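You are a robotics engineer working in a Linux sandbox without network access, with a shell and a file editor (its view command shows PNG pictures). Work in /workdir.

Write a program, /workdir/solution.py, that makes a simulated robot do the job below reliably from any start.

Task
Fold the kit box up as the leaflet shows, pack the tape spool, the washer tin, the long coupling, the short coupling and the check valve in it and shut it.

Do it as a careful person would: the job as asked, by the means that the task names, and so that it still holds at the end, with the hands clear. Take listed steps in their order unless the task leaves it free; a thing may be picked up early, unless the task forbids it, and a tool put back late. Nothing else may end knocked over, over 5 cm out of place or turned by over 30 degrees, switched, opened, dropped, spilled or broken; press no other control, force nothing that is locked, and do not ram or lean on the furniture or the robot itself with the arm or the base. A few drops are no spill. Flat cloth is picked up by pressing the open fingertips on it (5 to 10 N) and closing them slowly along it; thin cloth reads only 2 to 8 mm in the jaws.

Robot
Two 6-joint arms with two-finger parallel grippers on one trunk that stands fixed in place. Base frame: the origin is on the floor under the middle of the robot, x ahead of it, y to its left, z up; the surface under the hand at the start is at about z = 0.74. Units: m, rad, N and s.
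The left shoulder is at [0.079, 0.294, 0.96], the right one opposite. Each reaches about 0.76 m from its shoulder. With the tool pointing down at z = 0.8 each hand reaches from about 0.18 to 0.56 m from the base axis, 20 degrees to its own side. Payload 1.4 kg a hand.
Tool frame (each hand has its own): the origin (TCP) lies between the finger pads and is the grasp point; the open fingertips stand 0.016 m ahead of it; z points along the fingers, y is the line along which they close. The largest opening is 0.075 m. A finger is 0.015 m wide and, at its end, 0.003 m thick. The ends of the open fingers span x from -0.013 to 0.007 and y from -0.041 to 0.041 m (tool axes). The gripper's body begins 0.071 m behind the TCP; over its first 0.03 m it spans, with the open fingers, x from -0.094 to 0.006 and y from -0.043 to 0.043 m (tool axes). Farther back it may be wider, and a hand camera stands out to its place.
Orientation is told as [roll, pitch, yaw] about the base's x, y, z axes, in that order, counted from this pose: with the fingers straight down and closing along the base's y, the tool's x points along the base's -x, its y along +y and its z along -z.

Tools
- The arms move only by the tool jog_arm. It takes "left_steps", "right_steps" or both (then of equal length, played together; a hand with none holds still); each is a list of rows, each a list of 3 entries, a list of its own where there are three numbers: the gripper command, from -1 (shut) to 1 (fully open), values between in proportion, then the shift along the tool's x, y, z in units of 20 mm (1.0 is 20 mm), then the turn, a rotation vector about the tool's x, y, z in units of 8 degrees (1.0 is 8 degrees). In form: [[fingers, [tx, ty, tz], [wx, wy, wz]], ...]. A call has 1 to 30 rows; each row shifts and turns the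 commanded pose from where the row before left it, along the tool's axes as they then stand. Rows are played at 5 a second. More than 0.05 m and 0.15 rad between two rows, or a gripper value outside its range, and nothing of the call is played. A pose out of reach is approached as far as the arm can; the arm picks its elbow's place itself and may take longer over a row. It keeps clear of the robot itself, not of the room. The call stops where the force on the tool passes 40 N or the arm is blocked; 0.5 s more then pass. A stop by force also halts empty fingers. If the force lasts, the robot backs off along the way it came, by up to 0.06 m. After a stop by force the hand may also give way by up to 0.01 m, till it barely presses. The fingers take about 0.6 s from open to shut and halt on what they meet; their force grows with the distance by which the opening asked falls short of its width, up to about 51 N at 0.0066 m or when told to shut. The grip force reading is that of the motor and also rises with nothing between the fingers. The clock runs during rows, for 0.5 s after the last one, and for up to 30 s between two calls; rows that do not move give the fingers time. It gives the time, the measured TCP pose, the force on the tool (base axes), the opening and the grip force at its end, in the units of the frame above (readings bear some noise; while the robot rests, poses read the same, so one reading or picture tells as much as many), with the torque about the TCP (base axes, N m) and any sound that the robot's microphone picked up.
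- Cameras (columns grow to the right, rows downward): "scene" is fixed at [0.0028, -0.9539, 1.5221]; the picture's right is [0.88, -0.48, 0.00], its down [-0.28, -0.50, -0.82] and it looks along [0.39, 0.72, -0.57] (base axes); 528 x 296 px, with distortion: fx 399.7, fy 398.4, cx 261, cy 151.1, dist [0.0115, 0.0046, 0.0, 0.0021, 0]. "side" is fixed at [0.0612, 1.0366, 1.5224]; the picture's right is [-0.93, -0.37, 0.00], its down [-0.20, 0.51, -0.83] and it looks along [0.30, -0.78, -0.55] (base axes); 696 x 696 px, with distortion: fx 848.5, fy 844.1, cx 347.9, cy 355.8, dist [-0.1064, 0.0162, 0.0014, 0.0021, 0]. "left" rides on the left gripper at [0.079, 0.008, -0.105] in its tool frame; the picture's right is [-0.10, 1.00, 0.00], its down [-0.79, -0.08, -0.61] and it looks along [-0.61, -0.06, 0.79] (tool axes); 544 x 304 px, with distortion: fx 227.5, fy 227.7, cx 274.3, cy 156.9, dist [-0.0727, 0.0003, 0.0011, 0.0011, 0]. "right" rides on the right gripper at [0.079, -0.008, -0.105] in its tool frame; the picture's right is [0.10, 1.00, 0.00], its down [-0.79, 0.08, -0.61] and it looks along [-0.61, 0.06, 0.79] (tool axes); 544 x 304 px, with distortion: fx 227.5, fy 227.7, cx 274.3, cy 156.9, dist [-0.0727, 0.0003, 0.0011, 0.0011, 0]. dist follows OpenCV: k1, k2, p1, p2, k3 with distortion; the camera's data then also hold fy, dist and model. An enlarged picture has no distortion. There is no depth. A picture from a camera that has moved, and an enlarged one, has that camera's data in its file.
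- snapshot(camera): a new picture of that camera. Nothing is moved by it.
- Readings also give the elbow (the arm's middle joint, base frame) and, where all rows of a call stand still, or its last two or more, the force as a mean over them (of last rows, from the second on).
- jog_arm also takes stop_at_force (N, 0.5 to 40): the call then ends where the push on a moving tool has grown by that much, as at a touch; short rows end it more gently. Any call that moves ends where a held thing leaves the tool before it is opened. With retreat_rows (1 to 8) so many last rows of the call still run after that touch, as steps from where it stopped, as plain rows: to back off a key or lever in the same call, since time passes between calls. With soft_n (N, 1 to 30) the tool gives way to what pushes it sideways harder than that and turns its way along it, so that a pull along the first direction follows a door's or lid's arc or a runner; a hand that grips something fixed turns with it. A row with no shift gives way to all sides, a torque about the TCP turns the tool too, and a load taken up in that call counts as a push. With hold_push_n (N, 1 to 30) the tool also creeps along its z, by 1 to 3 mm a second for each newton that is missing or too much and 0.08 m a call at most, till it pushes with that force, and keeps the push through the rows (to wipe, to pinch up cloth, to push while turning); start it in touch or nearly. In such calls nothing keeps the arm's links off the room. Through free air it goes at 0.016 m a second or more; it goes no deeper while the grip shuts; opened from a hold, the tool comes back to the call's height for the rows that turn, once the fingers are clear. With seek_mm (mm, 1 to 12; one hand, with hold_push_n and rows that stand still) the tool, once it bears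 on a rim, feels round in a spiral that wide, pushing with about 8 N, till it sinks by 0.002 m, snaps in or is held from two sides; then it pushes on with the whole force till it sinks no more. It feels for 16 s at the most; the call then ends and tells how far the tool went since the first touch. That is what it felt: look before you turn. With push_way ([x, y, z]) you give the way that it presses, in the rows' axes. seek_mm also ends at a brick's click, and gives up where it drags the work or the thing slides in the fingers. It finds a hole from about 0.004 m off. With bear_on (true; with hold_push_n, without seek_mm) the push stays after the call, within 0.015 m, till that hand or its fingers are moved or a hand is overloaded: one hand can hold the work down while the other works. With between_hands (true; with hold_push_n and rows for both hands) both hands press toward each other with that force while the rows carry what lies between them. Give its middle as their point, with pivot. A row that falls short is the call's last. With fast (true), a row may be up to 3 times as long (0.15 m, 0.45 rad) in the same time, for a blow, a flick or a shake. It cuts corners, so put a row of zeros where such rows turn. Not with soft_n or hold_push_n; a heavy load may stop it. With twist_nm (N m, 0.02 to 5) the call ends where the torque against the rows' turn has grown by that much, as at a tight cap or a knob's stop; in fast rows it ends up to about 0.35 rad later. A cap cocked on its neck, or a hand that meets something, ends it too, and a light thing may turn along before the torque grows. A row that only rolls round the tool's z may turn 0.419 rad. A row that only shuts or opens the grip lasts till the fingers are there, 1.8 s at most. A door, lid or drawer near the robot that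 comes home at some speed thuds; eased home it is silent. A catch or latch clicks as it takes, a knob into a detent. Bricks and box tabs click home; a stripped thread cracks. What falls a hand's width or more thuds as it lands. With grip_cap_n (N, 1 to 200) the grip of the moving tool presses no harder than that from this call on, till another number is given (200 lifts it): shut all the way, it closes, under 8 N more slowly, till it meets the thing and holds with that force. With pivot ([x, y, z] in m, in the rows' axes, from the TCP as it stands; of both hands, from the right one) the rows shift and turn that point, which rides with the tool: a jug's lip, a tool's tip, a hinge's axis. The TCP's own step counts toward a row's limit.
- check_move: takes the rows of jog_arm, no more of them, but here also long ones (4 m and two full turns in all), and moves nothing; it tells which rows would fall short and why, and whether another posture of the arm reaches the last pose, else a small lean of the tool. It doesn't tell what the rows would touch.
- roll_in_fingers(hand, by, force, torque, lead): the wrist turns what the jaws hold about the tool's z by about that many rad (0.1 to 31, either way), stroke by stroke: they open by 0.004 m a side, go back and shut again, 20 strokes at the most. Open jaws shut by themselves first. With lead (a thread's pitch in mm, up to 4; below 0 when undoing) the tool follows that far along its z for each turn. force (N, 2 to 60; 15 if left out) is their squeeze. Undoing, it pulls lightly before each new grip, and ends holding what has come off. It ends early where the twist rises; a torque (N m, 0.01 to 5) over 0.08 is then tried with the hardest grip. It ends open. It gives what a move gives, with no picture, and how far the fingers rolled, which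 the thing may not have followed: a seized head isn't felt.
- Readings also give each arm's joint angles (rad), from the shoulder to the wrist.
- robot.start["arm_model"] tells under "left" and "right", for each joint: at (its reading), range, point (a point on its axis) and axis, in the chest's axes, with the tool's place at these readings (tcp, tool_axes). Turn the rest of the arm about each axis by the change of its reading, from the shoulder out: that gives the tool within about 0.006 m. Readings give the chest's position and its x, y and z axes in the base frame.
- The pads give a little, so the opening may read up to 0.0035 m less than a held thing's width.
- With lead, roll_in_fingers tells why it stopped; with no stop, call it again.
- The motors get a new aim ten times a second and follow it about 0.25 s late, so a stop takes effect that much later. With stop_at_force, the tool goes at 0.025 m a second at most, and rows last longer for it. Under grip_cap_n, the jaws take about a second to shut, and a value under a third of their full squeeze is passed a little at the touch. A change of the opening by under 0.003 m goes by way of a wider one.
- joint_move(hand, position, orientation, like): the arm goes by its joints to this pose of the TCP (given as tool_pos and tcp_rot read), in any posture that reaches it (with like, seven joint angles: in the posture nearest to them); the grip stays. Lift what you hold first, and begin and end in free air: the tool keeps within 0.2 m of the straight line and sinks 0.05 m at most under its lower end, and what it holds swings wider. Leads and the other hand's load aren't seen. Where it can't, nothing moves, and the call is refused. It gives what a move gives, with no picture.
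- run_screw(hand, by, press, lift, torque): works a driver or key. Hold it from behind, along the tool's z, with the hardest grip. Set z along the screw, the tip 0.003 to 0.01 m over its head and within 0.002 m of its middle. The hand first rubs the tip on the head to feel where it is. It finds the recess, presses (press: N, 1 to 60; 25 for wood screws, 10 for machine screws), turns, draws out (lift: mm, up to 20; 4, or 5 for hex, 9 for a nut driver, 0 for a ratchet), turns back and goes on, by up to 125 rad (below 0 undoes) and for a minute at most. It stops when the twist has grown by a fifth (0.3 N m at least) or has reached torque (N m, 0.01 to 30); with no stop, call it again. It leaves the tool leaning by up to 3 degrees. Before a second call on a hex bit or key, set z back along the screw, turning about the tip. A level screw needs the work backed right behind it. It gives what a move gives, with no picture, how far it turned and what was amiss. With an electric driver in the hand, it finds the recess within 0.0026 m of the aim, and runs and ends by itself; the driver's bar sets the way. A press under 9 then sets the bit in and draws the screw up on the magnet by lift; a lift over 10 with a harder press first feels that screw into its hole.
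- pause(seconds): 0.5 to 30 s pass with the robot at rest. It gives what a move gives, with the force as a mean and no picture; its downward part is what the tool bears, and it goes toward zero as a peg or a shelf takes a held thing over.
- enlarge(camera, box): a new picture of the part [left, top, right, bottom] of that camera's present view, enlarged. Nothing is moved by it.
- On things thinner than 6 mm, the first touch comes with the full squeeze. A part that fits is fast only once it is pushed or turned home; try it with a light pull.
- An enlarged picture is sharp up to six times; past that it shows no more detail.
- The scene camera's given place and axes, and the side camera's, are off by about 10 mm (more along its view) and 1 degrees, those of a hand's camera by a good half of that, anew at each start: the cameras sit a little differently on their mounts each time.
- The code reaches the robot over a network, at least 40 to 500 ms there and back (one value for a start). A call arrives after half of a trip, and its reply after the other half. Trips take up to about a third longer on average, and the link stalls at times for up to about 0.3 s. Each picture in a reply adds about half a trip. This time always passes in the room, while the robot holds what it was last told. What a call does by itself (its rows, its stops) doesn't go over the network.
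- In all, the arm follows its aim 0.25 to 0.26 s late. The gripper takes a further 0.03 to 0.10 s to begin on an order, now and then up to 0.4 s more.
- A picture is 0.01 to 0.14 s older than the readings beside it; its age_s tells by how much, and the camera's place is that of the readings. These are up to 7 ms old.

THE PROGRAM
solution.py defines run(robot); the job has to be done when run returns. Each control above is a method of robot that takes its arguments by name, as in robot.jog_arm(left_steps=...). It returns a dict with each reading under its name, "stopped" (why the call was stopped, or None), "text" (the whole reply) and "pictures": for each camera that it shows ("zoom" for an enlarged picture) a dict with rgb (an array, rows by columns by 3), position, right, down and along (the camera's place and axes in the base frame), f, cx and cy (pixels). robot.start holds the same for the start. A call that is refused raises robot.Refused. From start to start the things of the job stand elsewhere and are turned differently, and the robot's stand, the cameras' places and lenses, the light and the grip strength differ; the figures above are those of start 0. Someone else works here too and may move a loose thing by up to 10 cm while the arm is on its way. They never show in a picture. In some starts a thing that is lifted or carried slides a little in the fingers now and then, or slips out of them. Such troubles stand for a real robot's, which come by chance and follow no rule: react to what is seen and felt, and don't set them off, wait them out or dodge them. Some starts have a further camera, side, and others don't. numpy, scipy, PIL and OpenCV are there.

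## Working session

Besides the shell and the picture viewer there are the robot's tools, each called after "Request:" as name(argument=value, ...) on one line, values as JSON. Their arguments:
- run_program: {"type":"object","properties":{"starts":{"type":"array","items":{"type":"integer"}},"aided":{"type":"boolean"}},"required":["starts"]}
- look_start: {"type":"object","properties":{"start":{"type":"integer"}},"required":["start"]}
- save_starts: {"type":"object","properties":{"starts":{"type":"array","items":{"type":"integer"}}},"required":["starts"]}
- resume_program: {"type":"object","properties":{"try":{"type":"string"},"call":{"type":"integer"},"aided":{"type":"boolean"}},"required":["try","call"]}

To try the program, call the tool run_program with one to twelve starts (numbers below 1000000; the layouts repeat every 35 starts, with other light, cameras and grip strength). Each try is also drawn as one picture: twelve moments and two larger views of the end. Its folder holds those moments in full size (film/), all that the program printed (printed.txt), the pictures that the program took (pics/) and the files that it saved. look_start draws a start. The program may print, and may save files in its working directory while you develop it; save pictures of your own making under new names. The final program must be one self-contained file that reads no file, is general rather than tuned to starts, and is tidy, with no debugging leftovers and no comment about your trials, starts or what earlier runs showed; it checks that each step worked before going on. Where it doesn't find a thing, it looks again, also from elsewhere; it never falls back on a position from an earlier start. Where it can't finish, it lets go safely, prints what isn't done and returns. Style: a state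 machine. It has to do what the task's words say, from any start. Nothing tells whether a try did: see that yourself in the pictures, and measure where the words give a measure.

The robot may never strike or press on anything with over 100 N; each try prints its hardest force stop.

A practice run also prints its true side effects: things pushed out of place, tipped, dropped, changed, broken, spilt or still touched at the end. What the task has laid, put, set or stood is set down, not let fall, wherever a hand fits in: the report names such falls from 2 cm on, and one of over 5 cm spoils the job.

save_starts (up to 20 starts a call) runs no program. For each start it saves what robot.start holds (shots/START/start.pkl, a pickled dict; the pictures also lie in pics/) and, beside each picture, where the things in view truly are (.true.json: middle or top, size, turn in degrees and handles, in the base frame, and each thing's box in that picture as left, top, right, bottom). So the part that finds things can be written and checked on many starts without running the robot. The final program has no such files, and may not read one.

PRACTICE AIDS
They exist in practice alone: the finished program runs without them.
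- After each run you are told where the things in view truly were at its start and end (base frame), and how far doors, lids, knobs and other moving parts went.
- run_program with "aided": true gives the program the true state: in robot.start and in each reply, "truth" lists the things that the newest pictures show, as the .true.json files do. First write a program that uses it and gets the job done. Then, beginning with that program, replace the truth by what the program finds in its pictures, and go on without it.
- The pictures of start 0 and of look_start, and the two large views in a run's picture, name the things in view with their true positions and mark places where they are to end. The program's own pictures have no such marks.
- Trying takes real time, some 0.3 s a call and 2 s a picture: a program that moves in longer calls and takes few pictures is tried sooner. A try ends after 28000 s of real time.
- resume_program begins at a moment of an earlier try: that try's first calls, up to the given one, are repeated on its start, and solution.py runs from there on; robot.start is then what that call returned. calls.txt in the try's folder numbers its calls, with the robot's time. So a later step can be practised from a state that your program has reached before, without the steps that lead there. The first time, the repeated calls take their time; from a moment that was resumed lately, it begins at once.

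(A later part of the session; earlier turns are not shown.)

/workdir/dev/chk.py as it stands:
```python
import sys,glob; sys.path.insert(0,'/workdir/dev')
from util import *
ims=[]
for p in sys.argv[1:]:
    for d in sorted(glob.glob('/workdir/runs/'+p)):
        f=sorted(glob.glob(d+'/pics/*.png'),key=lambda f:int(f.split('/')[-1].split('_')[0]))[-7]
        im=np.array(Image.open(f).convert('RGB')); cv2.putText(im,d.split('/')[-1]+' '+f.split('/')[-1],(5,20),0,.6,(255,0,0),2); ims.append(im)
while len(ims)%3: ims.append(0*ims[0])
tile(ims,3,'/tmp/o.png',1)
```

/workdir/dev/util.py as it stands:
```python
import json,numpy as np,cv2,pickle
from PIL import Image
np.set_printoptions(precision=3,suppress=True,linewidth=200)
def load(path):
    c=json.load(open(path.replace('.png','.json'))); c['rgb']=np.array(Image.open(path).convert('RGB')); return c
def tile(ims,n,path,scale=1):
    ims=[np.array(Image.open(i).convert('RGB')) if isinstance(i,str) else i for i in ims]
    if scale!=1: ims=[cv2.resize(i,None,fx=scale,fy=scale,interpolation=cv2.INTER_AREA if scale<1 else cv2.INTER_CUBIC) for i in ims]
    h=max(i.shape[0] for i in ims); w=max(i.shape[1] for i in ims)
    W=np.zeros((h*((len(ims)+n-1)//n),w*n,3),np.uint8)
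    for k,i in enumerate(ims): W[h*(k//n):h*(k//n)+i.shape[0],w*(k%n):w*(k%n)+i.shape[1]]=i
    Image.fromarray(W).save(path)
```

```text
truly, at the start (base frame, m): kit box middle [0.406, 0.036, 0.741], turned -28.0 degrees; tape spool middle [0.239, 0.161, 0.748], turned 70.0 degrees; kit box inside top [0.406, 0.038, 0.743], turned -28.0 degrees; washer tin middle [0.325, 0.388, 0.75], turned -28.0 degrees; long coupling middle [0.526, -0.232, 0.761], turned 175.0 degrees; short coupling middle [0.466, -0.242, 0.754], turned 64.0 degrees; check valve middle [0.393, -0.262, 0.752], turned 110.0 degrees; kit box left side middle [0.302, 0.092, 0.741], turned to 0.0 degrees (shut 90.0, open 0.0); kit box left back ear middle [0.35, 0.181, 0.741], turned to 0.0 degrees (shut 90.0, open 0.0); kit box inner wall middle [0.331, -0.104, 0.741], turned to -0.0 degrees (shut 90.0, open 0.0); kit box left front ear middle [0.254, 0.001, 0.741], turned to -0.0 degrees (shut 90.0, open 0.0); kit box back wall middle [0.454, 0.127, 0.741], turned to -0.0 degrees (shut 90.0, open 0.0); kit box wall top middle [0.344, -0.079, 0.741], turned to -0.0 degrees (shut 90.0, open 0.0); kit box front wall middle [0.357, -0.054, 0.741], turned to -0.0 degrees (shut 90.0, open 0.0); kit box left lid wing middle [0.407, 0.265, 0.741], turned to 0.0 degrees (shut 90.0, open 0.0); kit box right front ear middle [0.461, -0.109, 0.741], turned to -0.0 degrees (shut 90.0, open 0.0)
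truly, at the end (base frame, m): kit box middle [0.39, -0.048, 0.741], turned 1.0 degrees; tape spool middle [0.345, -0.074, 0.751], turned 77.0 degrees; kit box inside top [0.39, -0.047, 0.743], turned 1.0 degrees; washer tin middle [0.433, -0.074, 0.753], turned -109.0 degrees; long coupling middle [0.387, -0.018, 0.764], turned 170.0 degrees; short coupling middle [0.431, -0.013, 0.757], turned 135.0 degrees; check valve middle [0.337, -0.012, 0.755], turned -143.0 degrees; kit box wall top middle [0.391, -0.122, 0.793], turned to 84.1 degrees (shut 90.0, open 0.0); kit box left front ear middle [0.329, -0.123, 0.767], turned to 89.6 degrees (shut 90.0, open 0.0); kit box front wall middle [0.391, -0.125, 0.767], turned to 89.5 degrees (shut 90.0, open 0.0); kit box inner wall middle [0.391, -0.118, 0.768], turned to 96.0 degrees (shut 90.0, open 0.0); kit box lid flap middle [0.391, -0.114, 0.765], turned to 83.9 degrees (shut 90.0, open 0.0); kit box right front ear middle [0.453, -0.12, 0.767], turned to 89.6 degrees (shut 90.0, open 0.0); kit box left side middle [0.298, -0.05, 0.767], turned to 89.8 degrees (shut 90.0, open 0.0); kit box lid middle [0.389, -0.041, 0.789], turned to 94.8 degrees (shut 90.0, open 0.0); kit box left lid wing middle [0.303, -0.046, 0.77], turned to 92.0 degrees (shut 90.0, open 0.0)
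truly, parts that move: kit box left side turns from 90 (shut) to 0 (open) degrees: 0 at the start, 0 to 160.7 on the way, 89.8 at the end; kit box left back ear turns from 90 (shut) to 0 (open) degrees: 0 at the start, -76.6 to 167.3 on the way, 89.5 at the end; kit box inner wall turns from 90 (shut) to 0 (open) degrees: -0 at the start, -0 to 110 on the way, 96 at the end; kit box left front ear turns from 90 (shut) to 0 (open) degrees: -0 at the start, -76.6 to 150 on the way, 89.6 at the end; kit box back wall turns from 90 (shut) to 0 (open) degrees: -0 at the start, -1.4 to 90.5 on the way, 87.7 at the end; kit box wall top turns from 90 (shut) to 0 (open) degrees: -0 at the start, -0 to 97.5 on the way, 84.1 at the end; kit box front wall turns from 90 (shut) to 0 (open) degrees: -0 at the start, -0.1 to 91.5 on the way, 89.5 at the end; kit box left lid wing turns from 90 (shut) to 0 (open) degrees: 0 at the start, 0 to 172 on the way, 92 at the end
While clearing room to fold: the check valve isn't in the fingers.
The box is folded, packed and shut.

start 157: the program ran to its end; ended at 1456 s after 627 calls; force stops 0; side effects: none; picture: runs/091_start157/film.png
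truly, at the start (base frame, m): kit box middle [0.337, -0.185, 0.741], turned 128.0 degrees; tape spool middle [0.359, 0.258, 0.748], turned -23.0 degrees; kit box inside top [0.335, -0.186, 0.743], turned 128.0 degrees; washer tin middle [0.507, 0.22, 0.75], turned -70.0 degrees; long coupling middle [0.418, -0.51, 0.761], turned 155.0 degrees; short coupling middle [0.568, -0.358, 0.754], turned -92.0 degrees; check valve middle [0.257, -0.538, 0.752], turned -165.0 degrees; kit box left back ear middle [0.33, -0.34, 0.741], turned to 0.0 degrees (shut 90.0, open 0.0); kit box left lid wing middle [0.244, -0.394, 0.741], turned to 0.0 degrees (shut 90.0, open 0.0); kit box right front ear middle [0.344, -0.03, 0.741], turned to -0.0 degrees (shut 90.0, open 0.0); kit box right side middle [0.264, -0.093, 0.741], turned to 0.0 degrees (shut 90.0, open 0.0); kit box left side middle [0.41, -0.277, 0.741], turned to -0.0 degrees (shut 90.0, open 0.0); kit box back wall middle [0.257, -0.249, 0.741], turned to -0.0 degrees (shut 90.0, open 0.0); kit box lid middle [0.181, -0.309, 0.741], turned to -0.0 degrees (shut 90.0, open 0.0); kit box right back ear middle [0.184, -0.157, 0.741], turned to 0.0 degrees (shut 90.0, open 0.0); kit box front wall middle [0.417, -0.121, 0.741], turned to -0.0 degrees (shut 90.0, open 0.0)
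truly, at the end (base frame, m): kit box middle [0.385, 0.047, 0.741], turned 180.0 degrees; tape spool middle [0.344, 0.067, 0.751], turned -56.0 degrees; kit box inside top [0.385, 0.045, 0.743], turned 180.0 degrees; washer tin middle [0.424, 0.068, 0.753], turned 167.0 degrees; long coupling middle [0.382, 0.014, 0.764], turned 173.0 degrees; short coupling middle [0.428, 0.011, 0.757], turned -10.0 degrees; check valve middle [0.336, 0.012, 0.755], turned -8.0 degrees; kit box wall top middle [0.385, 0.12, 0.793], turned to 85.1 degrees (shut 90.0, open 0.0); kit box right front ear middle [0.323, 0.12, 0.767], turned to 89.6 degrees (shut 90.0, open 0.0); kit box front wall middle [0.385, 0.123, 0.767], turned to 89.5 degrees (shut 90.0, open 0.0); kit box inner wall middle [0.385, 0.117, 0.768], turned to 94.8 degrees (shut 90.0, open 0.0); kit box lid flap middle [0.385, 0.112, 0.766], turned to 84.4 degrees (shut 90.0, open 0.0); kit box left front ear middle [0.447, 0.119, 0.767], turned to 89.6 degrees (shut 90.0, open 0.0); kit box lid middle [0.385, 0.039, 0.79], turned to 94.6 degrees (shut 90.0, open 0.0); kit box right side middle [0.293, 0.047, 0.767], turned to 90.2 degrees (shut 90.0, open 0.0); kit box right back ear middle [0.321, -0.027, 0.767], turned to 89.5 degrees (shut 90.0, open 0.0)
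truly, parts that move: kit box left back ear turns from 90 (shut) to 0 (open) degrees: 0 at the start, -76.8 to 166.3 on the way, 89.5 at the end; kit box left lid wing turns from 90 (shut) to 0 (open) degrees: 0 at the start, 0 to 172 on the way, 92 at the end; kit box right front ear turns from 90 (shut) to 0 (open) degrees: -0 at the start, -78.6 to 149.5 on the way, 89.6 at the end; kit box right side turns from 90 (shut) to 0 (open) degrees: 0 at the start, 0 to 161.2 on the way, 90.2 at the end; kit box left side turns from 90 (shut) to 0 (open) degrees: -0 at the start, -0 to 160.7 on the way, 90.4 at the end; kit box back wall turns from 90 (shut) to 0 (open) degrees: -0 at the start, -1.5 to 90.5 on the way, 87.7 at the end; kit box lid turns from 90 (shut) to 0 (open) degrees: -0 at the start, -0.7 to 95 on the way, 94.6 at the end; kit box right back ear turns from 90 (shut) to 0 (open) degrees: 0 at the start, -78.5 to 167.8 on the way, 89.5 at the end
The box is folded, packed and shut.

start 158: the program ran to its end; ended at 1547 s after 649 calls; force stops 0; side effects: none; picture: runs/091_start158/film.png
truly, at the start (base frame, m): kit box middle [0.471, -0.104, 0.741], turned -6.0 degrees; tape spool middle [0.324, 0.162, 0.748], turned 89.0 degrees; kit box inside top [0.472, -0.103, 0.743], turned -6.0 degrees; washer tin middle [0.337, 0.282, 0.75], turned 38.0 degrees; long coupling middle [0.592, -0.427, 0.761], turned 54.0 degrees; short coupling middle [0.287, -0.113, 0.754], turned -176.0 degrees; check valve middle [0.339, -0.253, 0.752], turned -154.0 degrees; kit box left back ear middle [0.366, 0.01, 0.741], turned to 0.0 degrees (shut 90.0, open 0.0); kit box left lid wing middle [0.388, 0.108, 0.741], turned to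 0.0 degrees (shut 90.0, open 0.0); kit box left front ear middle [0.344, -0.193, 0.741], turned to -0.0 degrees (shut 90.0, open 0.0); kit box left side middle [0.355, -0.092, 0.741], turned to 0.0 degrees (shut 90.0, open 0.0); kit box inner wall middle [0.454, -0.263, 0.741], turned to -0.0 degrees (shut 90.0, open 0.0); kit box wall top middle [0.457, -0.235, 0.741], turned to -0.0 degrees (shut 90.0, open 0.0); kit box front wall middle [0.46, -0.206, 0.741], turned to -0.0 degrees (shut 90.0, open 0.0); kit box back wall middle [0.483, -0.003, 0.741], turned to -0.0 degrees (shut 90.0, open 0.0); kit box lid middle [0.493, 0.094, 0.741], turned to 0.0 degrees (shut 90.0, open 0.0)
truly, at the end (base frame, m): kit box middle [0.39, -0.043, 0.741], turned 1.0 degrees; tape spool middle [0.348, -0.065, 0.751], turned 165.0 degrees; kit box inside top [0.39, -0.041, 0.743], turned 1.0 degrees; long coupling middle [0.381, -0.014, 0.764], turned 93.0 degrees; short coupling middle [0.436, -0.01, 0.757], turned -153.0 degrees; check valve middle [0.337, -0.007, 0.755], turned -45.0 degrees; kit box wall top middle [0.391, -0.117, 0.793], turned to 85.0 degrees (shut 90.0, open 0.0); kit box left front ear middle [0.329, -0.118, 0.767], turned to 89.6 degrees (shut 90.0, open 0.0); kit box front wall middle [0.391, -0.12, 0.767], turned to 89.5 degrees (shut 90.0, open 0.0); kit box inner wall middle [0.391, -0.113, 0.768], turned to 95.0 degrees (shut 90.0, open 0.0); kit box lid flap middle [0.391, -0.109, 0.765], turned to 84.0 degrees (shut 90.0, open 0.0); kit box right front ear middle [0.453, -0.115, 0.767], turned to 89.6 degrees (shut 90.0, open 0.0); kit box left side middle [0.298, -0.045, 0.767], turned to 89.9 degrees (shut 90.0, open 0.0); kit box lid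 middle [0.389, -0.036, 0.789], turned to 94.7 degrees (shut 90.0, open 0.0); kit box left lid wing middle [0.303, -0.04, 0.77], turned to 91.9 degrees (shut 90.0, open 0.0); kit box left back ear middle [0.325, 0.029, 0.767], turned to 89.5 degrees (shut 90.0, open 0.0)
truly, parts that move: kit box left back ear turns from 90 (shut) to 0 (open) degrees: 0 at the start, -78 to 166.9 on the way, 89.5 at the end; kit box left lid wing turns from 90 (shut) to 0 (open) degrees: 0 at the start, 0 to 172 on the way, 91.9 at the end; kit box left front ear turns from 90 (shut) to 0 (open) degrees: -0 at the start, -78.1 to 150.6 on the way, 89.6 at the end; kit box left side turns from 90 (shut) to 0 (open) degrees: 0 at the start, 0 to 161 on the way, 89.9 at the end; kit box inner wall turns from 90 (shut) to 0 (open) degrees: -0 at the start, -0 to 110.6 on the way, 95 at the end; kit box wall top turns from 90 (shut) to 0 (open) degrees: -0 at the start, -0 to 97.6 on the way, 85 at the end; kit box front wall turns from 90 (shut) to 0 (open) degrees: -0 at the start, -0.1 to 91 on the way, 89.5 at the end; kit box back wall turns from 90 (shut) to 0 (open) degrees: -0 at the start, -1.6 to 90.5 on the way, 87.7 at the end
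While creasing the back wall: a move fell short.
While packing the parts: the check valve isn't in the fingers.
The box is folded, packed and shut.

start 159: the program ran to its end; ended at 1650 s after 707 calls; force stops 0; side effects: none; picture: runs/091_start159/film.png
truly, at the start (base frame, m): kit box middle [0.48, -0.035, 0.741], turned -23.0 degrees; tape spool middle [0.557, 0.432, 0.748], turned 131.0 degrees; kit box inside top [0.481, -0.034, 0.743], turned -23.0 degrees; washer tin middle [0.455, 0.353, 0.75], turned -48.0 degrees; long coupling middle [0.368, -0.25, 0.761], turned 48.0 degrees; short coupling middle [0.574, -0.282, 0.754], turned -13.0 degrees; check valve middle [0.396, -0.336, 0.752], turned -121.0 degrees; kit box left back ear middle [0.413, 0.104, 0.741], turned to 0.0 degrees (shut 90.0, open 0.0); kit box left front ear middle [0.332, -0.084, 0.741], turned to -0.0 degrees (shut 90.0, open 0.0); kit box left side middle [0.373, 0.011, 0.741], turned to 0.0 degrees (shut 90.0, open 0.0); kit box left lid wing middle [0.462, 0.193, 0.741], turned to 0.0 degrees (shut 90.0, open 0.0); kit box wall top middle [0.429, -0.156, 0.741], turned to -0.0 degrees (shut 90.0, open 0.0); kit box inner wall middle [0.418, -0.182, 0.741], turned to -0.0 degrees (shut 90.0, open 0.0); kit box front wall middle [0.44, -0.129, 0.741], turned to -0.0 degrees (shut 90.0, open 0.0); kit box back wall middle [0.521, 0.059, 0.741], turned to -0.0 degrees (shut 90.0, open 0.0); kit box lid middle [0.559, 0.148, 0.741], turned to 0.0 degrees (shut 90.0, open 0.0)
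truly, at the end (base frame, m): kit box middle [0.387, -0.042, 0.741], turned 1.0 degrees; tape spool middle [0.34, -0.068, 0.751], turned 159.0 degrees; kit box inside top [0.387, -0.04, 0.743], turned 1.0 degrees; washer tin middle [0.426, -0.068, 0.753], turned -119.0 degrees; long coupling middle [0.379, -0.019, 0.764], turned 53.0 degrees; short coupling middle [0.431, -0.011, 0.757], turned 50.0 degrees; check valve middle [0.333, -0.008, 0.755], turned -6.0 degrees; kit box wall top middle [0.388, -0.116, 0.793], turned to 84.6 degrees (shut 90.0, open 0.0); kit box left front ear middle [0.326, -0.116, 0.767], turned to 89.6 degrees (shut 90.0, open 0.0); kit box front wall middle [0.388, -0.119, 0.767], turned to 89.5 degrees (shut 90.0, open 0.0); kit box inner wall middle [0.388, -0.112, 0.768], turned to 95.2 degrees (shut 90.0, open 0.0); kit box lid flap middle [0.388, -0.108, 0.765], turned to 84.1 degrees (shut 90.0, open 0.0); kit box right front ear middle [0.45, -0.115, 0.767], turned to 89.6 degrees (shut 90.0, open 0.0); kit box left side middle [0.296, -0.043, 0.767], turned to 90.1 degrees (shut 90.0, open 0.0); kit box lid middle [0.387, -0.035, 0.789], turned to 94.8 degrees (shut 90.0, open 0.0); kit box left lid wing middle [0.301, -0.038, 0.77], turned to 91.5 degrees (shut 90.0, open 0.0)
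truly, parts that move: kit box left back ear turns from 90 (shut) to 0 (open) degrees: 0 at the start, -78.8 to 166.2 on the way, 89.5 at the end; kit box left front ear turns from 90 (shut) to 0 (open) degrees: -0 at the start, -78.8 to 150.2 on the way, 89.6 at the end; kit box left side turns from 90 (shut) to 0 (open) degrees: 0 at the start, 0 to 161.4 on the way, 90.1 at the end; kit box left lid wing turns from 90 (shut) to 0 (open) degrees: 0 at the start, 0 to 172 on the way, 91.5 at the end; kit box wall top turns from 90 (shut) to 0 (open) degrees: -0 at the start, -0 to 97.5 on the way, 84.6 at the end; kit box inner wall turns from 90 (shut) to 0 (open) degrees: -0 at the start, -0 to 110.7 on the way, 95.2 at the end; kit box front wall turns from 90 (shut) to 0 (open) degrees: -0 at the start, -0.1 to 91 on the way, 89.5 at the end; kit box back wall turns from 90 (shut) to 0 (open) degrees: -0 at the start, -1.4 to 90.5 on the way, 87.7 at the end
While creasing the lid's wings and flap: a move fell short.
The box is folded, packed and shut.

start 161: the program ran to its end; ended at 1590 s after 696 calls; force stops 0; side effects: none; picture: runs/091_start161/film.png
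truly, at the start (base frame, m): kit box middle [0.478, -0.137, 0.741], turned -11.0 degrees; tape spool middle [0.509, 0.287, 0.748], turned 147.0 degrees; kit box inside top [0.478, -0.136, 0.743], turned -11.0 degrees; washer tin middle [0.396, 0.252, 0.75], turned -59.0 degrees; long coupling middle [0.468, -0.447, 0.761], turned 115.0 degrees; short coupling middle [0.493, -0.526, 0.754], turned 163.0 degrees; check valve middle [0.558, -0.357, 0.752], turned 168.0 degrees; kit box left front ear middle [0.343, -0.215, 0.741], turned to -0.0 degrees (shut 90.0, open 0.0); kit box inner wall middle [0.447, -0.294, 0.741], turned to -0.0 degrees (shut 90.0, open 0.0); kit box wall top middle [0.452, -0.266, 0.741], turned to -0.0 degrees (shut 90.0, open 0.0); kit box front wall middle [0.458, -0.238, 0.741], turned to -0.0 degrees (shut 90.0, open 0.0); kit box left side middle [0.363, -0.115, 0.741], turned to 0.0 degrees (shut 90.0, open 0.0); kit box right front ear middle [0.572, -0.261, 0.741], turned to -0.0 degrees (shut 90.0, open 0.0); kit box right side middle [0.592, -0.16, 0.741], turned to 0.0 degrees (shut 90.0, open 0.0); kit box left back ear middle [0.383, -0.015, 0.741], turned to 0.0 degrees (shut 90.0, open 0.0); kit box back wall middle [0.497, -0.037, 0.741], turned to -0.0 degrees (shut 90.0, open 0.0)
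truly, at the end (base frame, m): kit box middle [0.388, -0.047, 0.741], turned -1.0 degrees; tape spool middle [0.344, -0.069, 0.751], turned -169.0 degrees; kit box inside top [0.388, -0.045, 0.743], turned -1.0 degrees; washer tin middle [0.426, -0.069, 0.753], turned -115.0 degrees; long coupling middle [0.384, -0.021, 0.764], turned 157.0 degrees; short coupling middle [0.434, -0.02, 0.757], turned -88.0 degrees; check valve middle [0.335, -0.009, 0.755], turned -86.0 degrees; kit box wall top middle [0.386, -0.121, 0.793], turned to 84.0 degrees (shut 90.0, open 0.0); kit box left front ear middle [0.324, -0.119, 0.767], turned to 89.6 degrees (shut 90.0, open 0.0); kit box front wall middle [0.386, -0.124, 0.767], turned to 89.5 degrees (shut 90.0, open 0.0); kit box inner wall middle [0.386, -0.117, 0.768], turned to 95.8 degrees (shut 90.0, open 0.0); kit box lid flap middle [0.386, -0.113, 0.766], turned to 84.4 degrees (shut 90.0, open 0.0); kit box right front ear middle [0.448, -0.122, 0.767], turned to 89.6 degrees (shut 90.0, open 0.0); kit box lid middle [0.388, -0.04, 0.79], turned to 94.7 degrees (shut 90.0, open 0.0); kit box left side middle [0.296, -0.045, 0.767], turned to 90.3 degrees (shut 90.0, open 0.0); kit box left lid wing middle [0.301, -0.04, 0.77], turned to 91.5 degrees (shut 90.0, open 0.0)
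truly, parts that move: kit box left front ear turns from 90 (shut) to 0 (open) degrees: -0 at the start, -78.1 to 150.9 on the way, 89.6 at the end; kit box inner wall turns from 90 (shut) to 0 (open) degrees: -0 at the start, -0 to 111 on the way, 95.8 at the end; kit box wall top turns from 90 (shut) to 0 (open) degrees: -0 at the start, -0 to 97.6 on the way, 84 at the end; kit box front wall turns from 90 (shut) to 0 (open) degrees: -0 at the start, -0.1 to 91.5 on the way, 89.5 at the end; kit box left side turns from 90 (shut) to 0 (open) degrees: 0 at the start, 0 to 161.1 on the way, 90.3 at the end; kit box right front ear turns from 90 (shut) to 0 (open) degrees: -0 at the start, -76 to 148.5 on the way, 89.6 at the end; kit box right side turns from 90 (shut) to 0 (open) degrees: 0 at the start, 0 to 160.4 on the way, 90.3 at the end; kit box left back ear turns from 90 (shut) to 0 (open) degrees: 0 at the start, -78 to 166.8 on the way, 89.5 at the end
While clearing room to fold: the check valve isn't in the fingers.
The box is folded, packed and shut.

start 165: the program ran to its end; ended at 1568 s after 647 calls; force stops 0; side effects: none; picture: runs/091_start165/film.png
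truly, at the start (base frame, m): kit box middle [0.378, -0.179, 0.741], turned -16.0 degrees; tape spool middle [0.556, 0.319, 0.748], turned -84.0 degrees; kit box inside top [0.379, -0.177, 0.743], turned -16.0 degrees; washer tin middle [0.3, 0.165, 0.75], turned -17.0 degrees; long coupling middle [0.436, -0.462, 0.761], turned 27.0 degrees; short coupling middle [0.56, -0.32, 0.754], turned -163.0 degrees; check valve middle [0.384, -0.497, 0.752], turned 162.0 degrees; kit box inner wall middle [0.335, -0.332, 0.741], turned to -0.0 degrees (shut 90.0, open 0.0); kit box wall top middle [0.342, -0.305, 0.741], turned to -0.0 degrees (shut 90.0, open 0.0); kit box front wall middle [0.35, -0.277, 0.741], turned to -0.0 degrees (shut 90.0, open 0.0); kit box left back ear middle [0.293, -0.049, 0.741], turned to 0.0 degrees (shut 90.0, open 0.0); kit box left lid wing middle [0.331, 0.045, 0.741], turned to 0.0 degrees (shut 90.0, open 0.0); kit box left front ear middle [0.238, -0.246, 0.741], turned to -0.0 degrees (shut 90.0, open 0.0); kit box left side middle [0.265, -0.147, 0.741], turned to -0.0 degrees (shut 90.0, open 0.0); kit box right front ear middle [0.463, -0.309, 0.741], turned to -0.0 degrees (shut 90.0, open 0.0); kit box back wall middle [0.406, -0.08, 0.741], turned to -0.0 degrees (shut 90.0, open 0.0)
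truly, at the end (base frame, m): kit box middle [0.389, -0.039, 0.741], turned 1.0 degrees; tape spool middle [0.346, -0.061, 0.751], turned -37.0 degrees; kit box inside top [0.389, -0.037, 0.743], turned 1.0 degrees; washer tin middle [0.432, -0.061, 0.753], turned -31.0 degrees; short coupling middle [0.434, -0.005, 0.757], turned -71.0 degrees; kit box wall top middle [0.39, -0.112, 0.793], turned to 85.4 degrees (shut 90.0, open 0.0); kit box left front ear middle [0.328, -0.113, 0.767], turned to 89.6 degrees (shut 90.0, open 0.0); kit box front wall middle [0.39, -0.116, 0.767], turned to 89.5 degrees (shut 90.0, open 0.0); kit box inner wall middle [0.39, -0.109, 0.768], turned to 94.1 degrees (shut 90.0, open 0.0); kit box lid flap middle [0.39, -0.104, 0.765], turned to 84.6 degrees (shut 90.0, open 0.0); kit box right front ear middle [0.452, -0.112, 0.767], turned to 89.6 degrees (shut 90.0, open 0.0); kit box left side middle [0.298, -0.04, 0.767], turned to 90.3 degrees (shut 90.0, open 0.0); kit box lid middle [0.389, -0.032, 0.789], turned to 94.8 degrees (shut 90.0, open 0.0); kit box left lid wing middle [0.303, -0.035, 0.77], turned to 91.6 degrees (shut 90.0, open 0.0); kit box left back ear middle [0.326, 0.034, 0.767], turned to 89.5 degrees (shut 90.0, open 0.0); kit box back wall middle [0.389, 0.039, 0.767], turned to 87.7 degrees (shut 90.0, open 0.0)
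truly, parts that move: kit box inner wall turns from 90 (shut) to 0 (open) degrees: -0 at the start, -0 to 109.9 on the way, 94.1 at the end; kit box wall top turns from 90 (shut) to 0 (open) degrees: -0 at the start, -0 to 98.2 on the way, 85.4 at the end; kit box front wall turns from 90 (shut) to 0 (open) degrees: -0 at the start, -0.1 to 91.2 on the way, 89.5 at the end; kit box left back ear turns from 90 (shut) to 0 (open) degrees: 0 at the start, -78.9 to 165.9 on the way, 89.5 at the end; kit box left lid wing turns from 90 (shut) to 0 (open) degrees: 0 at the start, 0 to 172 on the way, 91.6 at the end; kit box left front ear turns from 90 (shut) to 0 (open) degrees: -0 at the start, -78.8 to 150 on the way, 89.6 at the end; kit box left side turns from 90 (shut) to 0 (open) degrees: -0 at the start, -0 to 161.7 on the way, 90.3 at the end; kit box right front ear turns from 90 (shut) to 0 (open) degrees: -0 at the start, -77.4 to 149.8 on the way, 89.6 at the end
The box is folded, packed and shut.

start 171: the program ran to its end; ended at 1766 s after 662 calls; force stops 0; side effects: none; picture: runs/091_start171/film.png
truly, at the start (base frame, m): kit box middle [0.462, 0.112, 0.741], turned 164.0 degrees; tape spool middle [0.293, 0.256, 0.748], turned -17.0 degrees; kit box inside top [0.462, 0.11, 0.743], turned 164.0 degrees; washer tin middle [0.371, 0.335, 0.75], turned -2.0 degrees; long coupling middle [0.465, -0.363, 0.761], turned 127.0 degrees; short coupling middle [0.289, -0.131, 0.754], turned -135.0 degrees; check valve middle [0.484, -0.236, 0.752], turned 28.0 degrees; kit box lid flap middle [0.381, -0.168, 0.741], turned to 0.0 degrees (shut 90.0, open 0.0); kit box right lid wing middle [0.304, -0.053, 0.741], turned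 to 0.0 degrees (shut 90.0, open 0.0); kit box lid middle [0.407, -0.08, 0.741], turned to 0.0 degrees (shut 90.0, open 0.0); kit box right back ear middle [0.322, 0.047, 0.741], turned to 0.0 degrees (shut 90.0, open 0.0); kit box right side middle [0.35, 0.144, 0.741], turned to 0.0 degrees (shut 90.0, open 0.0); kit box back wall middle [0.434, 0.013, 0.741], turned to -0.0 degrees (shut 90.0, open 0.0); kit box left lid wing middle [0.508, -0.112, 0.741], turned to 0.0 degrees (shut 90.0, open 0.0); kit box right front ear middle [0.379, 0.243, 0.741], turned to -0.0 degrees (shut 90.0, open 0.0); kit box left back ear middle [0.546, -0.019, 0.741], turned to 0.0 degrees (shut 90.0, open 0.0)
truly, at the end (base frame, m): kit box middle [0.391, 0.045, 0.741], turned 179.0 degrees; tape spool middle [0.348, 0.067, 0.751], turned -8.0 degrees; kit box inside top [0.391, 0.043, 0.743], turned 179.0 degrees; long coupling middle [0.383, 0.012, 0.764], turned 120.0 degrees; short coupling middle [0.438, 0.014, 0.757], turned -51.0 degrees; check valve middle [0.34, 0.006, 0.755], turned 106.0 degrees; kit box wall top middle [0.392, 0.118, 0.793], turned to 85.5 degrees (shut 90.0, open 0.0); kit box front wall middle [0.392, 0.122, 0.767], turned to 89.5 degrees (shut 90.0, open 0.0); kit box inner wall middle [0.391, 0.115, 0.768], turned to 94.9 degrees (shut 90.0, open 0.0); kit box lid flap middle [0.391, 0.111, 0.765], turned to 83.4 degrees (shut 90.0, open 0.0); kit box left front ear middle [0.454, 0.118, 0.767], turned to 89.6 degrees (shut 90.0, open 0.0); kit box right side middle [0.299, 0.046, 0.767], turned to 89.9 degrees (shut 90.0, open 0.0); kit box lid middle [0.391, 0.038, 0.789], turned to 94.8 degrees (shut 90.0, open 0.0); kit box right lid wing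 middle [0.305, 0.041, 0.77], turned to 92.6 degrees (shut 90.0, open 0.0); kit box right back ear middle [0.327, -0.028, 0.767], turned to 89.5 degrees (shut 90.0, open 0.0); kit box back wall middle [0.39, -0.033, 0.767], turned to 87.7 degrees (shut 90.0, open 0.0)
truly, parts that move: kit box lid flap turns from 90 (shut) to 0 (open) degrees: 0 at the start, 0 to 116.6 on the way, 83.4 at the end; kit box right lid wing turns from 90 (shut) to 0 (open) degrees: 0 at the start, 0 to 172 on the way, 92.6 at the end; kit box lid turns from 90 (shut) to 0 (open) degrees: 0 at the start, -0.6 to 95 on the way, 94.8 at the end; kit box right back ear turns from 90 (shut) to 0 (open) degrees: 0 at the start, -78.8 to 166.7 on the way, 89.5 at the end; kit box right side turns from 90 (shut) to 0 (open) degrees: 0 at the start, 0 to 161.6 on the way, 89.9 at the end; kit box back wall turns from 90 (shut) to 0 (open) degrees: -0 at the start, -1.4 to 90.5 on the way, 87.7 at the end; kit box left lid wing turns from 90 (shut) to 0 (open) degrees: 0 at the start, 0 to 172 on the way, 93.1 at the end; kit box right front ear turns from 90 (shut) to 0 (open) degrees: -0 at the start, -78.8 to 150.5 on the way, 89.6 at the end
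While creasing the lid's wings and flap: a move fell short.
The box is folded, packed and shut.

start 178: the program ran to its end; ended at 1649 s after 716 calls; force stops 0; side effects: none; picture: runs/091_start178/film.png
truly, at the start (base frame, m): kit box middle [0.441, -0.128, 0.741], turned -35.0 degrees; tape spool middle [0.472, 0.342, 0.748], turned -48.0 degrees; kit box inside top [0.442, -0.126, 0.743], turned -35.0 degrees; washer tin middle [0.676, 0.317, 0.75], turned 70.0 degrees; long coupling middle [0.481, -0.395, 0.761], turned -55.0 degrees; short coupling middle [0.476, -0.534, 0.754], turned 130.0 degrees; check valve middle [0.341, -0.371, 0.752], turned 7.0 degrees; kit box inner wall middle [0.35, -0.259, 0.741], turned to -0.0 degrees (shut 90.0, open 0.0); kit box left lid wing middle [0.469, 0.099, 0.741], turned to 0.0 degrees (shut 90.0, open 0.0); kit box wall top middle [0.366, -0.235, 0.741], turned to -0.0 degrees (shut 90.0, open 0.0); kit box front wall middle [0.383, -0.212, 0.741], turned to -0.0 degrees (shut 90.0, open 0.0); kit box right front ear middle [0.479, -0.279, 0.741], turned to -0.0 degrees (shut 90.0, open 0.0); kit box left back ear middle [0.403, 0.023, 0.741], turned to 0.0 degrees (shut 90.0, open 0.0)
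truly, at the end (base frame, m): kit box middle [0.383, -0.043, 0.741], turned -1.0 degrees; tape spool middle [0.341, -0.067, 0.751], turned -5.0 degrees; kit box inside top [0.383, -0.041, 0.743], turned -1.0 degrees; washer tin middle [0.429, -0.068, 0.753], turned 3.0 degrees; long coupling middle [0.383, -0.013, 0.764], turned -7.0 degrees; short coupling middle [0.433, -0.015, 0.757], turned -135.0 degrees; check valve middle [0.333, -0.005, 0.755], turned 128.0 degrees; kit box wall top middle [0.383, -0.116, 0.793], turned to 84.4 degrees (shut 90.0, open 0.0); kit box left front ear middle [0.32, -0.116, 0.767], turned to 89.6 degrees (shut 90.0, open 0.0); kit box front wall middle [0.383, -0.12, 0.767], turned to 89.5 degrees (shut 90.0, open 0.0); kit box inner wall middle [0.383, -0.113, 0.768], turned to 95.5 degrees (shut 90.0, open 0.0); kit box lid flap middle [0.383, -0.108, 0.766], turned to 84.2 degrees (shut 90.0, open 0.0); kit box right front ear middle [0.445, -0.117, 0.767], turned to 89.6 degrees (shut 90.0, open 0.0); kit box lid middle [0.383, -0.036, 0.79], turned to 94.7 degrees (shut 90.0, open 0.0); kit box left side middle [0.292, -0.042, 0.767], turned to 90.2 degrees (shut 90.0, open 0.0); kit box left lid wing middle [0.297, -0.037, 0.77], turned to 91.7 degrees (shut 90.0, open 0.0)
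truly, parts that move: kit box inner wall turns from 90 (shut) to 0 (open) degrees: -0 at the start, -0 to 111.8 on the way, 95.5 at the end; kit box left lid wing turns from 90 (shut) to 0 (open) degrees: 0 at the start, 0 to 172 on the way, 91.7 at the end; kit box wall top turns from 90 (shut) to 0 (open) degrees: -0 at the start, -0.1 to 97.7 on the way, 84.4 at the end; kit box front wall turns from 90 (shut) to 0 (open) degrees: -0 at the start, -0.1 to 91.5 on the way, 89.5 at the end; kit box right front ear turns from 90 (shut) to 0 (open) degrees: -0 at the start, -76.5 to 149.1 on the way, 89.6 at the end; kit box left back ear turns from 90 (shut) to 0 (open) degrees: 0 at the start, -78.8 to 166.6 on the way, 89.5 at the end; kit box left front ear turns from 90 (shut) to 0 (open) degrees: -0 at the start, -78.9 to 149.7 on the way, 89.6 at the end; kit box right side turns from 90 (shut) to 0 (open) degrees: 0 at the start, 0 to 160.6 on the way, 90 at the end
While packing the parts: a move was stopped.
The box is folded, packed and shut.

start 183: the program ran to its end; ended at 1495 s after 650 calls; force stops 0; side effects: none; picture: runs/091_start183/film.png
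truly, at the start (base frame, m): kit box middle [0.436, -0.12, 0.741], turned 29.0 degrees; tape spool middle [0.371, 0.245, 0.748], turned -27.0 degrees; kit box inside top [0.435, -0.119, 0.743], turned 29.0 degrees; washer tin middle [0.525, 0.204, 0.75], turned 116.0 degrees; long coupling middle [0.373, -0.528, 0.761], turned 105.0 degrees; short coupling middle [0.234, -0.385, 0.754], turned -155.0 degrees; check valve middle [0.559, -0.333, 0.752], turned -153.0 degrees; kit box left lid wing middle [0.245, 0.006, 0.741], turned to 0.0 degrees (shut 90.0, open 0.0); kit box lid middle [0.34, 0.055, 0.741], turned to 0.0 degrees (shut 90.0, open 0.0); kit box lid flap middle [0.296, 0.136, 0.741], turned to 0.0 degrees (shut 90.0, open 0.0); kit box left back ear middle [0.285, -0.087, 0.741], turned to 0.0 degrees (shut 90.0, open 0.0); kit box back wall middle [0.387, -0.031, 0.741], turned to -0.0 degrees (shut 90.0, open 0.0); kit box right lid wing middle [0.432, 0.109, 0.741], turned to 0.0 degrees (shut 90.0, open 0.0); kit box left front ear middle [0.383, -0.266, 0.741], turned to -0.0 degrees (shut 90.0, open 0.0); kit box right back ear middle [0.49, 0.025, 0.741], turned to 0.0 degrees (shut 90.0, open 0.0); kit box left side middle [0.333, -0.177, 0.741], turned to 0.0 degrees (shut 90.0, open 0.0)
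truly, at the end (base frame, m): kit box middle [0.387, -0.042, 0.741], turned 0.0 degrees; tape spool middle [0.345, -0.065, 0.751], turned 31.0 degrees; kit box inside top [0.387, -0.04, 0.743], turned 0.0 degrees; washer tin middle [0.43, -0.067, 0.753], turned 61.0 degrees; long coupling middle [0.383, -0.015, 0.764], turned 171.0 degrees; short coupling middle [0.429, -0.01, 0.757], turned -30.0 degrees; check valve middle [0.337, -0.007, 0.755], turned -47.0 degrees; kit box wall top middle [0.387, -0.115, 0.793], turned to 84.8 degrees (shut 90.0, open 0.0); kit box left front ear middle [0.325, -0.115, 0.767], turned to 89.6 degrees (shut 90.0, open 0.0); kit box front wall middle [0.387, -0.119, 0.767], turned to 89.5 degrees (shut 90.0, open 0.0); kit box inner wall middle [0.387, -0.112, 0.768], turned to 94.6 degrees (shut 90.0, open 0.0); kit box lid flap middle [0.387, -0.107, 0.765], turned to 84.6 degrees (shut 90.0, open 0.0); kit box right front ear middle [0.449, -0.115, 0.767], turned to 89.6 degrees (shut 90.0, open 0.0); kit box left side middle [0.296, -0.042, 0.767], turned to 90.3 degrees (shut 90.0, open 0.0); kit box lid middle [0.387, -0.035, 0.789], turned to 94.9 degrees (shut 90.0, open 0.0); kit box left lid wing middle [0.3, -0.037, 0.77], turned to 91.8 degrees (shut 90.0, open 0.0)
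truly, parts that move: kit box left lid wing turns from 90 (shut) to 0 (open) degrees: 0 at the start, 0 to 172 on the way, 91.8 at the end; kit box lid turns from 90 (shut) to 0 (open) degrees: 0 at the start, -0.8 to 95 on the way, 94.9 at the end; kit box lid flap turns from 90 (shut) to 0 (open) degrees: 0 at the start, 0 to 113.3 on the way, 84.6 at the end; kit box left back ear turns from 90 (shut) to 0 (open) degrees: 0 at the start, -78.8 to 167.3 on the way, 89.5 at the end; kit box back wall turns from 90 (shut) to 0 (open) degrees: -0 at the start, -1.4 to 90.5 on the way, 87.7 at the end; kit box right lid wing turns from 90 (shut) to 0 (open) degrees: 0 at the start, 0 to 172 on the way, 91.7 at the end; kit box left front ear turns from 90 (shut) to 0 (open) degrees: -0 at the start, -78.9 to 149.9 on the way, 89.6 at the end; kit box right back ear turns from 90 (shut) to 0 (open) degrees: 0 at the start, -76.5 to 166.3 on the way, 89.5 at the end
While packing the parts: the check valve isn't in the fingers.
The box is folded, packed and shut.
```

```bash
cd /workdir; python dev/chk.py 091_start154 091_start158 091_start165 091_start171 091_start178 091_start183; cp /tmp/o.png /tmp/o1.png; for s in 090_start145 091_start155 091_start156 091_start161; do echo $s $(ls runs/$s/pics | grep png | sed -n 28,48p | sed 's/.png//'); done;  for s in 091_start158 091_start183 091_start178; do echo $s $(ls runs/$s/pics | grep png | tail -26 | sed 's/.png//'); done
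```

```text
090_start145 066_right 071_left 086_right 089_right 105_right 122_right 144_left 145_right 146_left 147_right 158_left 159_right 162_right 177_left 178_right 180_right 198_left 199_right 209_left 210_right 212_right
091_start155 066_right 071_left 089_right 104_left 105_right 109_right 111_right 129_left 131_left 133_left 136_left 151_right 172_left 173_right 182_left 183_right 185_left 205_left 206_right 218_left 219_right
091_start156 068_right 084_left 085_right 089_right 092_right 107_right 120_right 137_left 153_left 154_right 170_left 171_right 182_left 183_right 185_right 200_left 201_right 211_left 212_right 214_right 231_left
091_start161 068_left 085_right 101_left 102_right 105_right 108_right 127_left 143_left 144_right 160_left 161_right 163_right 183_left 184_right 195_left 196_right 199_right 219_left 220_right 236_left 237_right
091_start158 476_right 478_left 491_left 492_right 526_left 527_right 543_left 544_right 563_left 564_right 571_left 583_left 596_right 610_left 611_right 614_right 616_right 627_right 640_right 655_left 658_left 659_right 697_left 698_right 706_left 707_right
091_start183 494_right 528_left 529_right 541_left 542_right 549_left 560_left 574_right 588_left 589_right 593_right 596_left 598_left 600_left 602_left 605_right 620_right 631_right 644_right 658_left 661_left 662_right 699_left 700_right 707_left 708_right
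091_start178 542_right 544_left 559_left 560_right 592_left 593_right 608_left 609_right 620_left 621_right 628_left 642_left 656_right 671_right 689_left 690_right 693_right 695_right 710_right 724_left 727_left 728_right 766_left 767_right 774_left 775_right
```

View /tmp/o1.png

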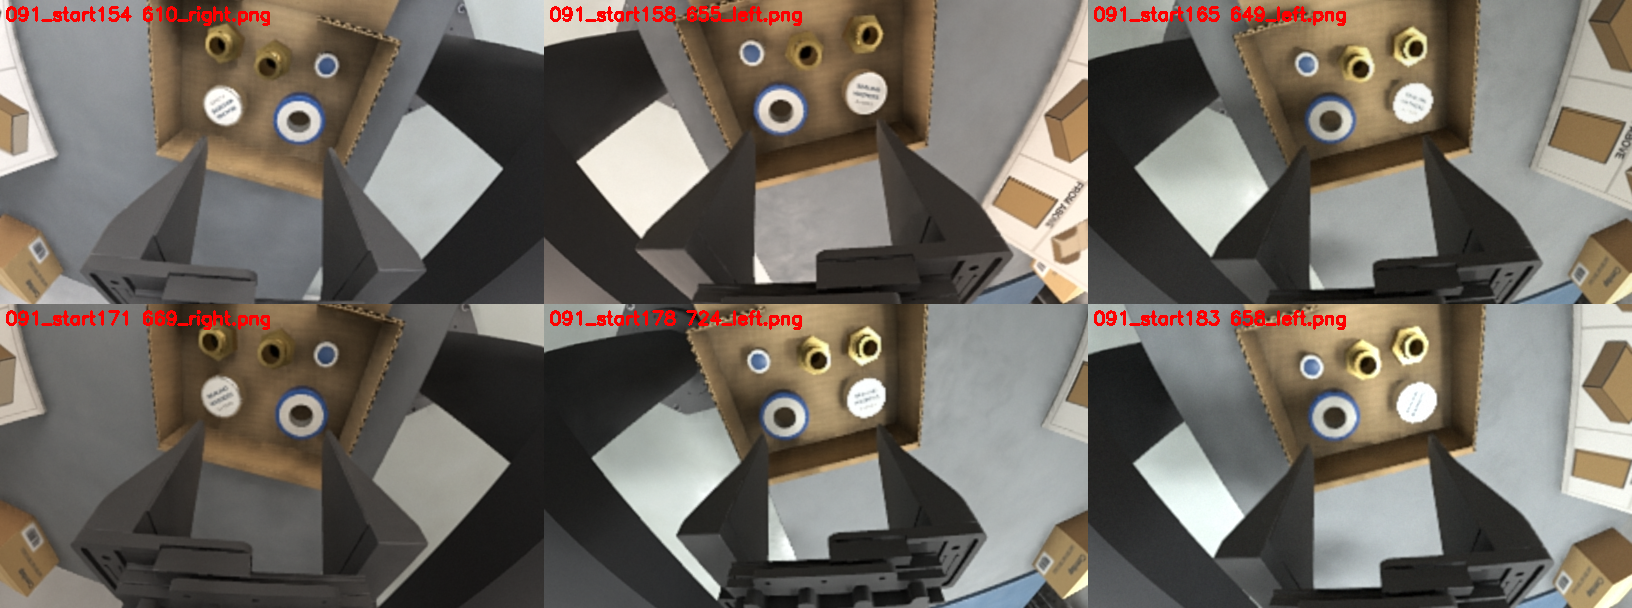

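```bash
cd /workdir; python - <<'E'
import sys,glob; sys.path.insert(0,'/workdir/dev')
from util import *
L=[('091_start155','089_right','109_right'),('091_start156','068_right','089_right'),('091_start161','085_right','105_right'),('091_start158','596_right','614_right'),('091_start183','574_right','593_right'),('091_start178','671_right','693_right')]
ims=[]
for d,*fs in L:
    for f in fs:
        im=np.array(Image.open(f'runs/{d}/pics/{f}.png').convert('RGB')); cv2.putText(im,d[9:]+' '+f,(5,20),0,.7,(255,0,0),2); ims.append(im)
tile(ims,4,'/tmp/o.png',0.75)
E
for s in 090_start141 090_start145; do echo $s $(ls runs/$s/pics | grep png | sed -n 22,44p | sed 's/.png//'); done
```

```text
090_start141 050_right 053_right 055_right 058_right 060_right 063_right 066_right 071_right 089_left 090_right 093_right 096_right 111_left 126_right 145_left 161_right 177_left 178_right 194_left 195_right 207_left 208_right 211_right
090_start145 050_right 053_right 056_right 058_right 061_right 063_right 066_right 071_left 086_right 089_right 105_right 122_right 144_left 145_right 146_left 147_right 158_left 159_right 162_right 177_left 178_right 180_right 198_left
```

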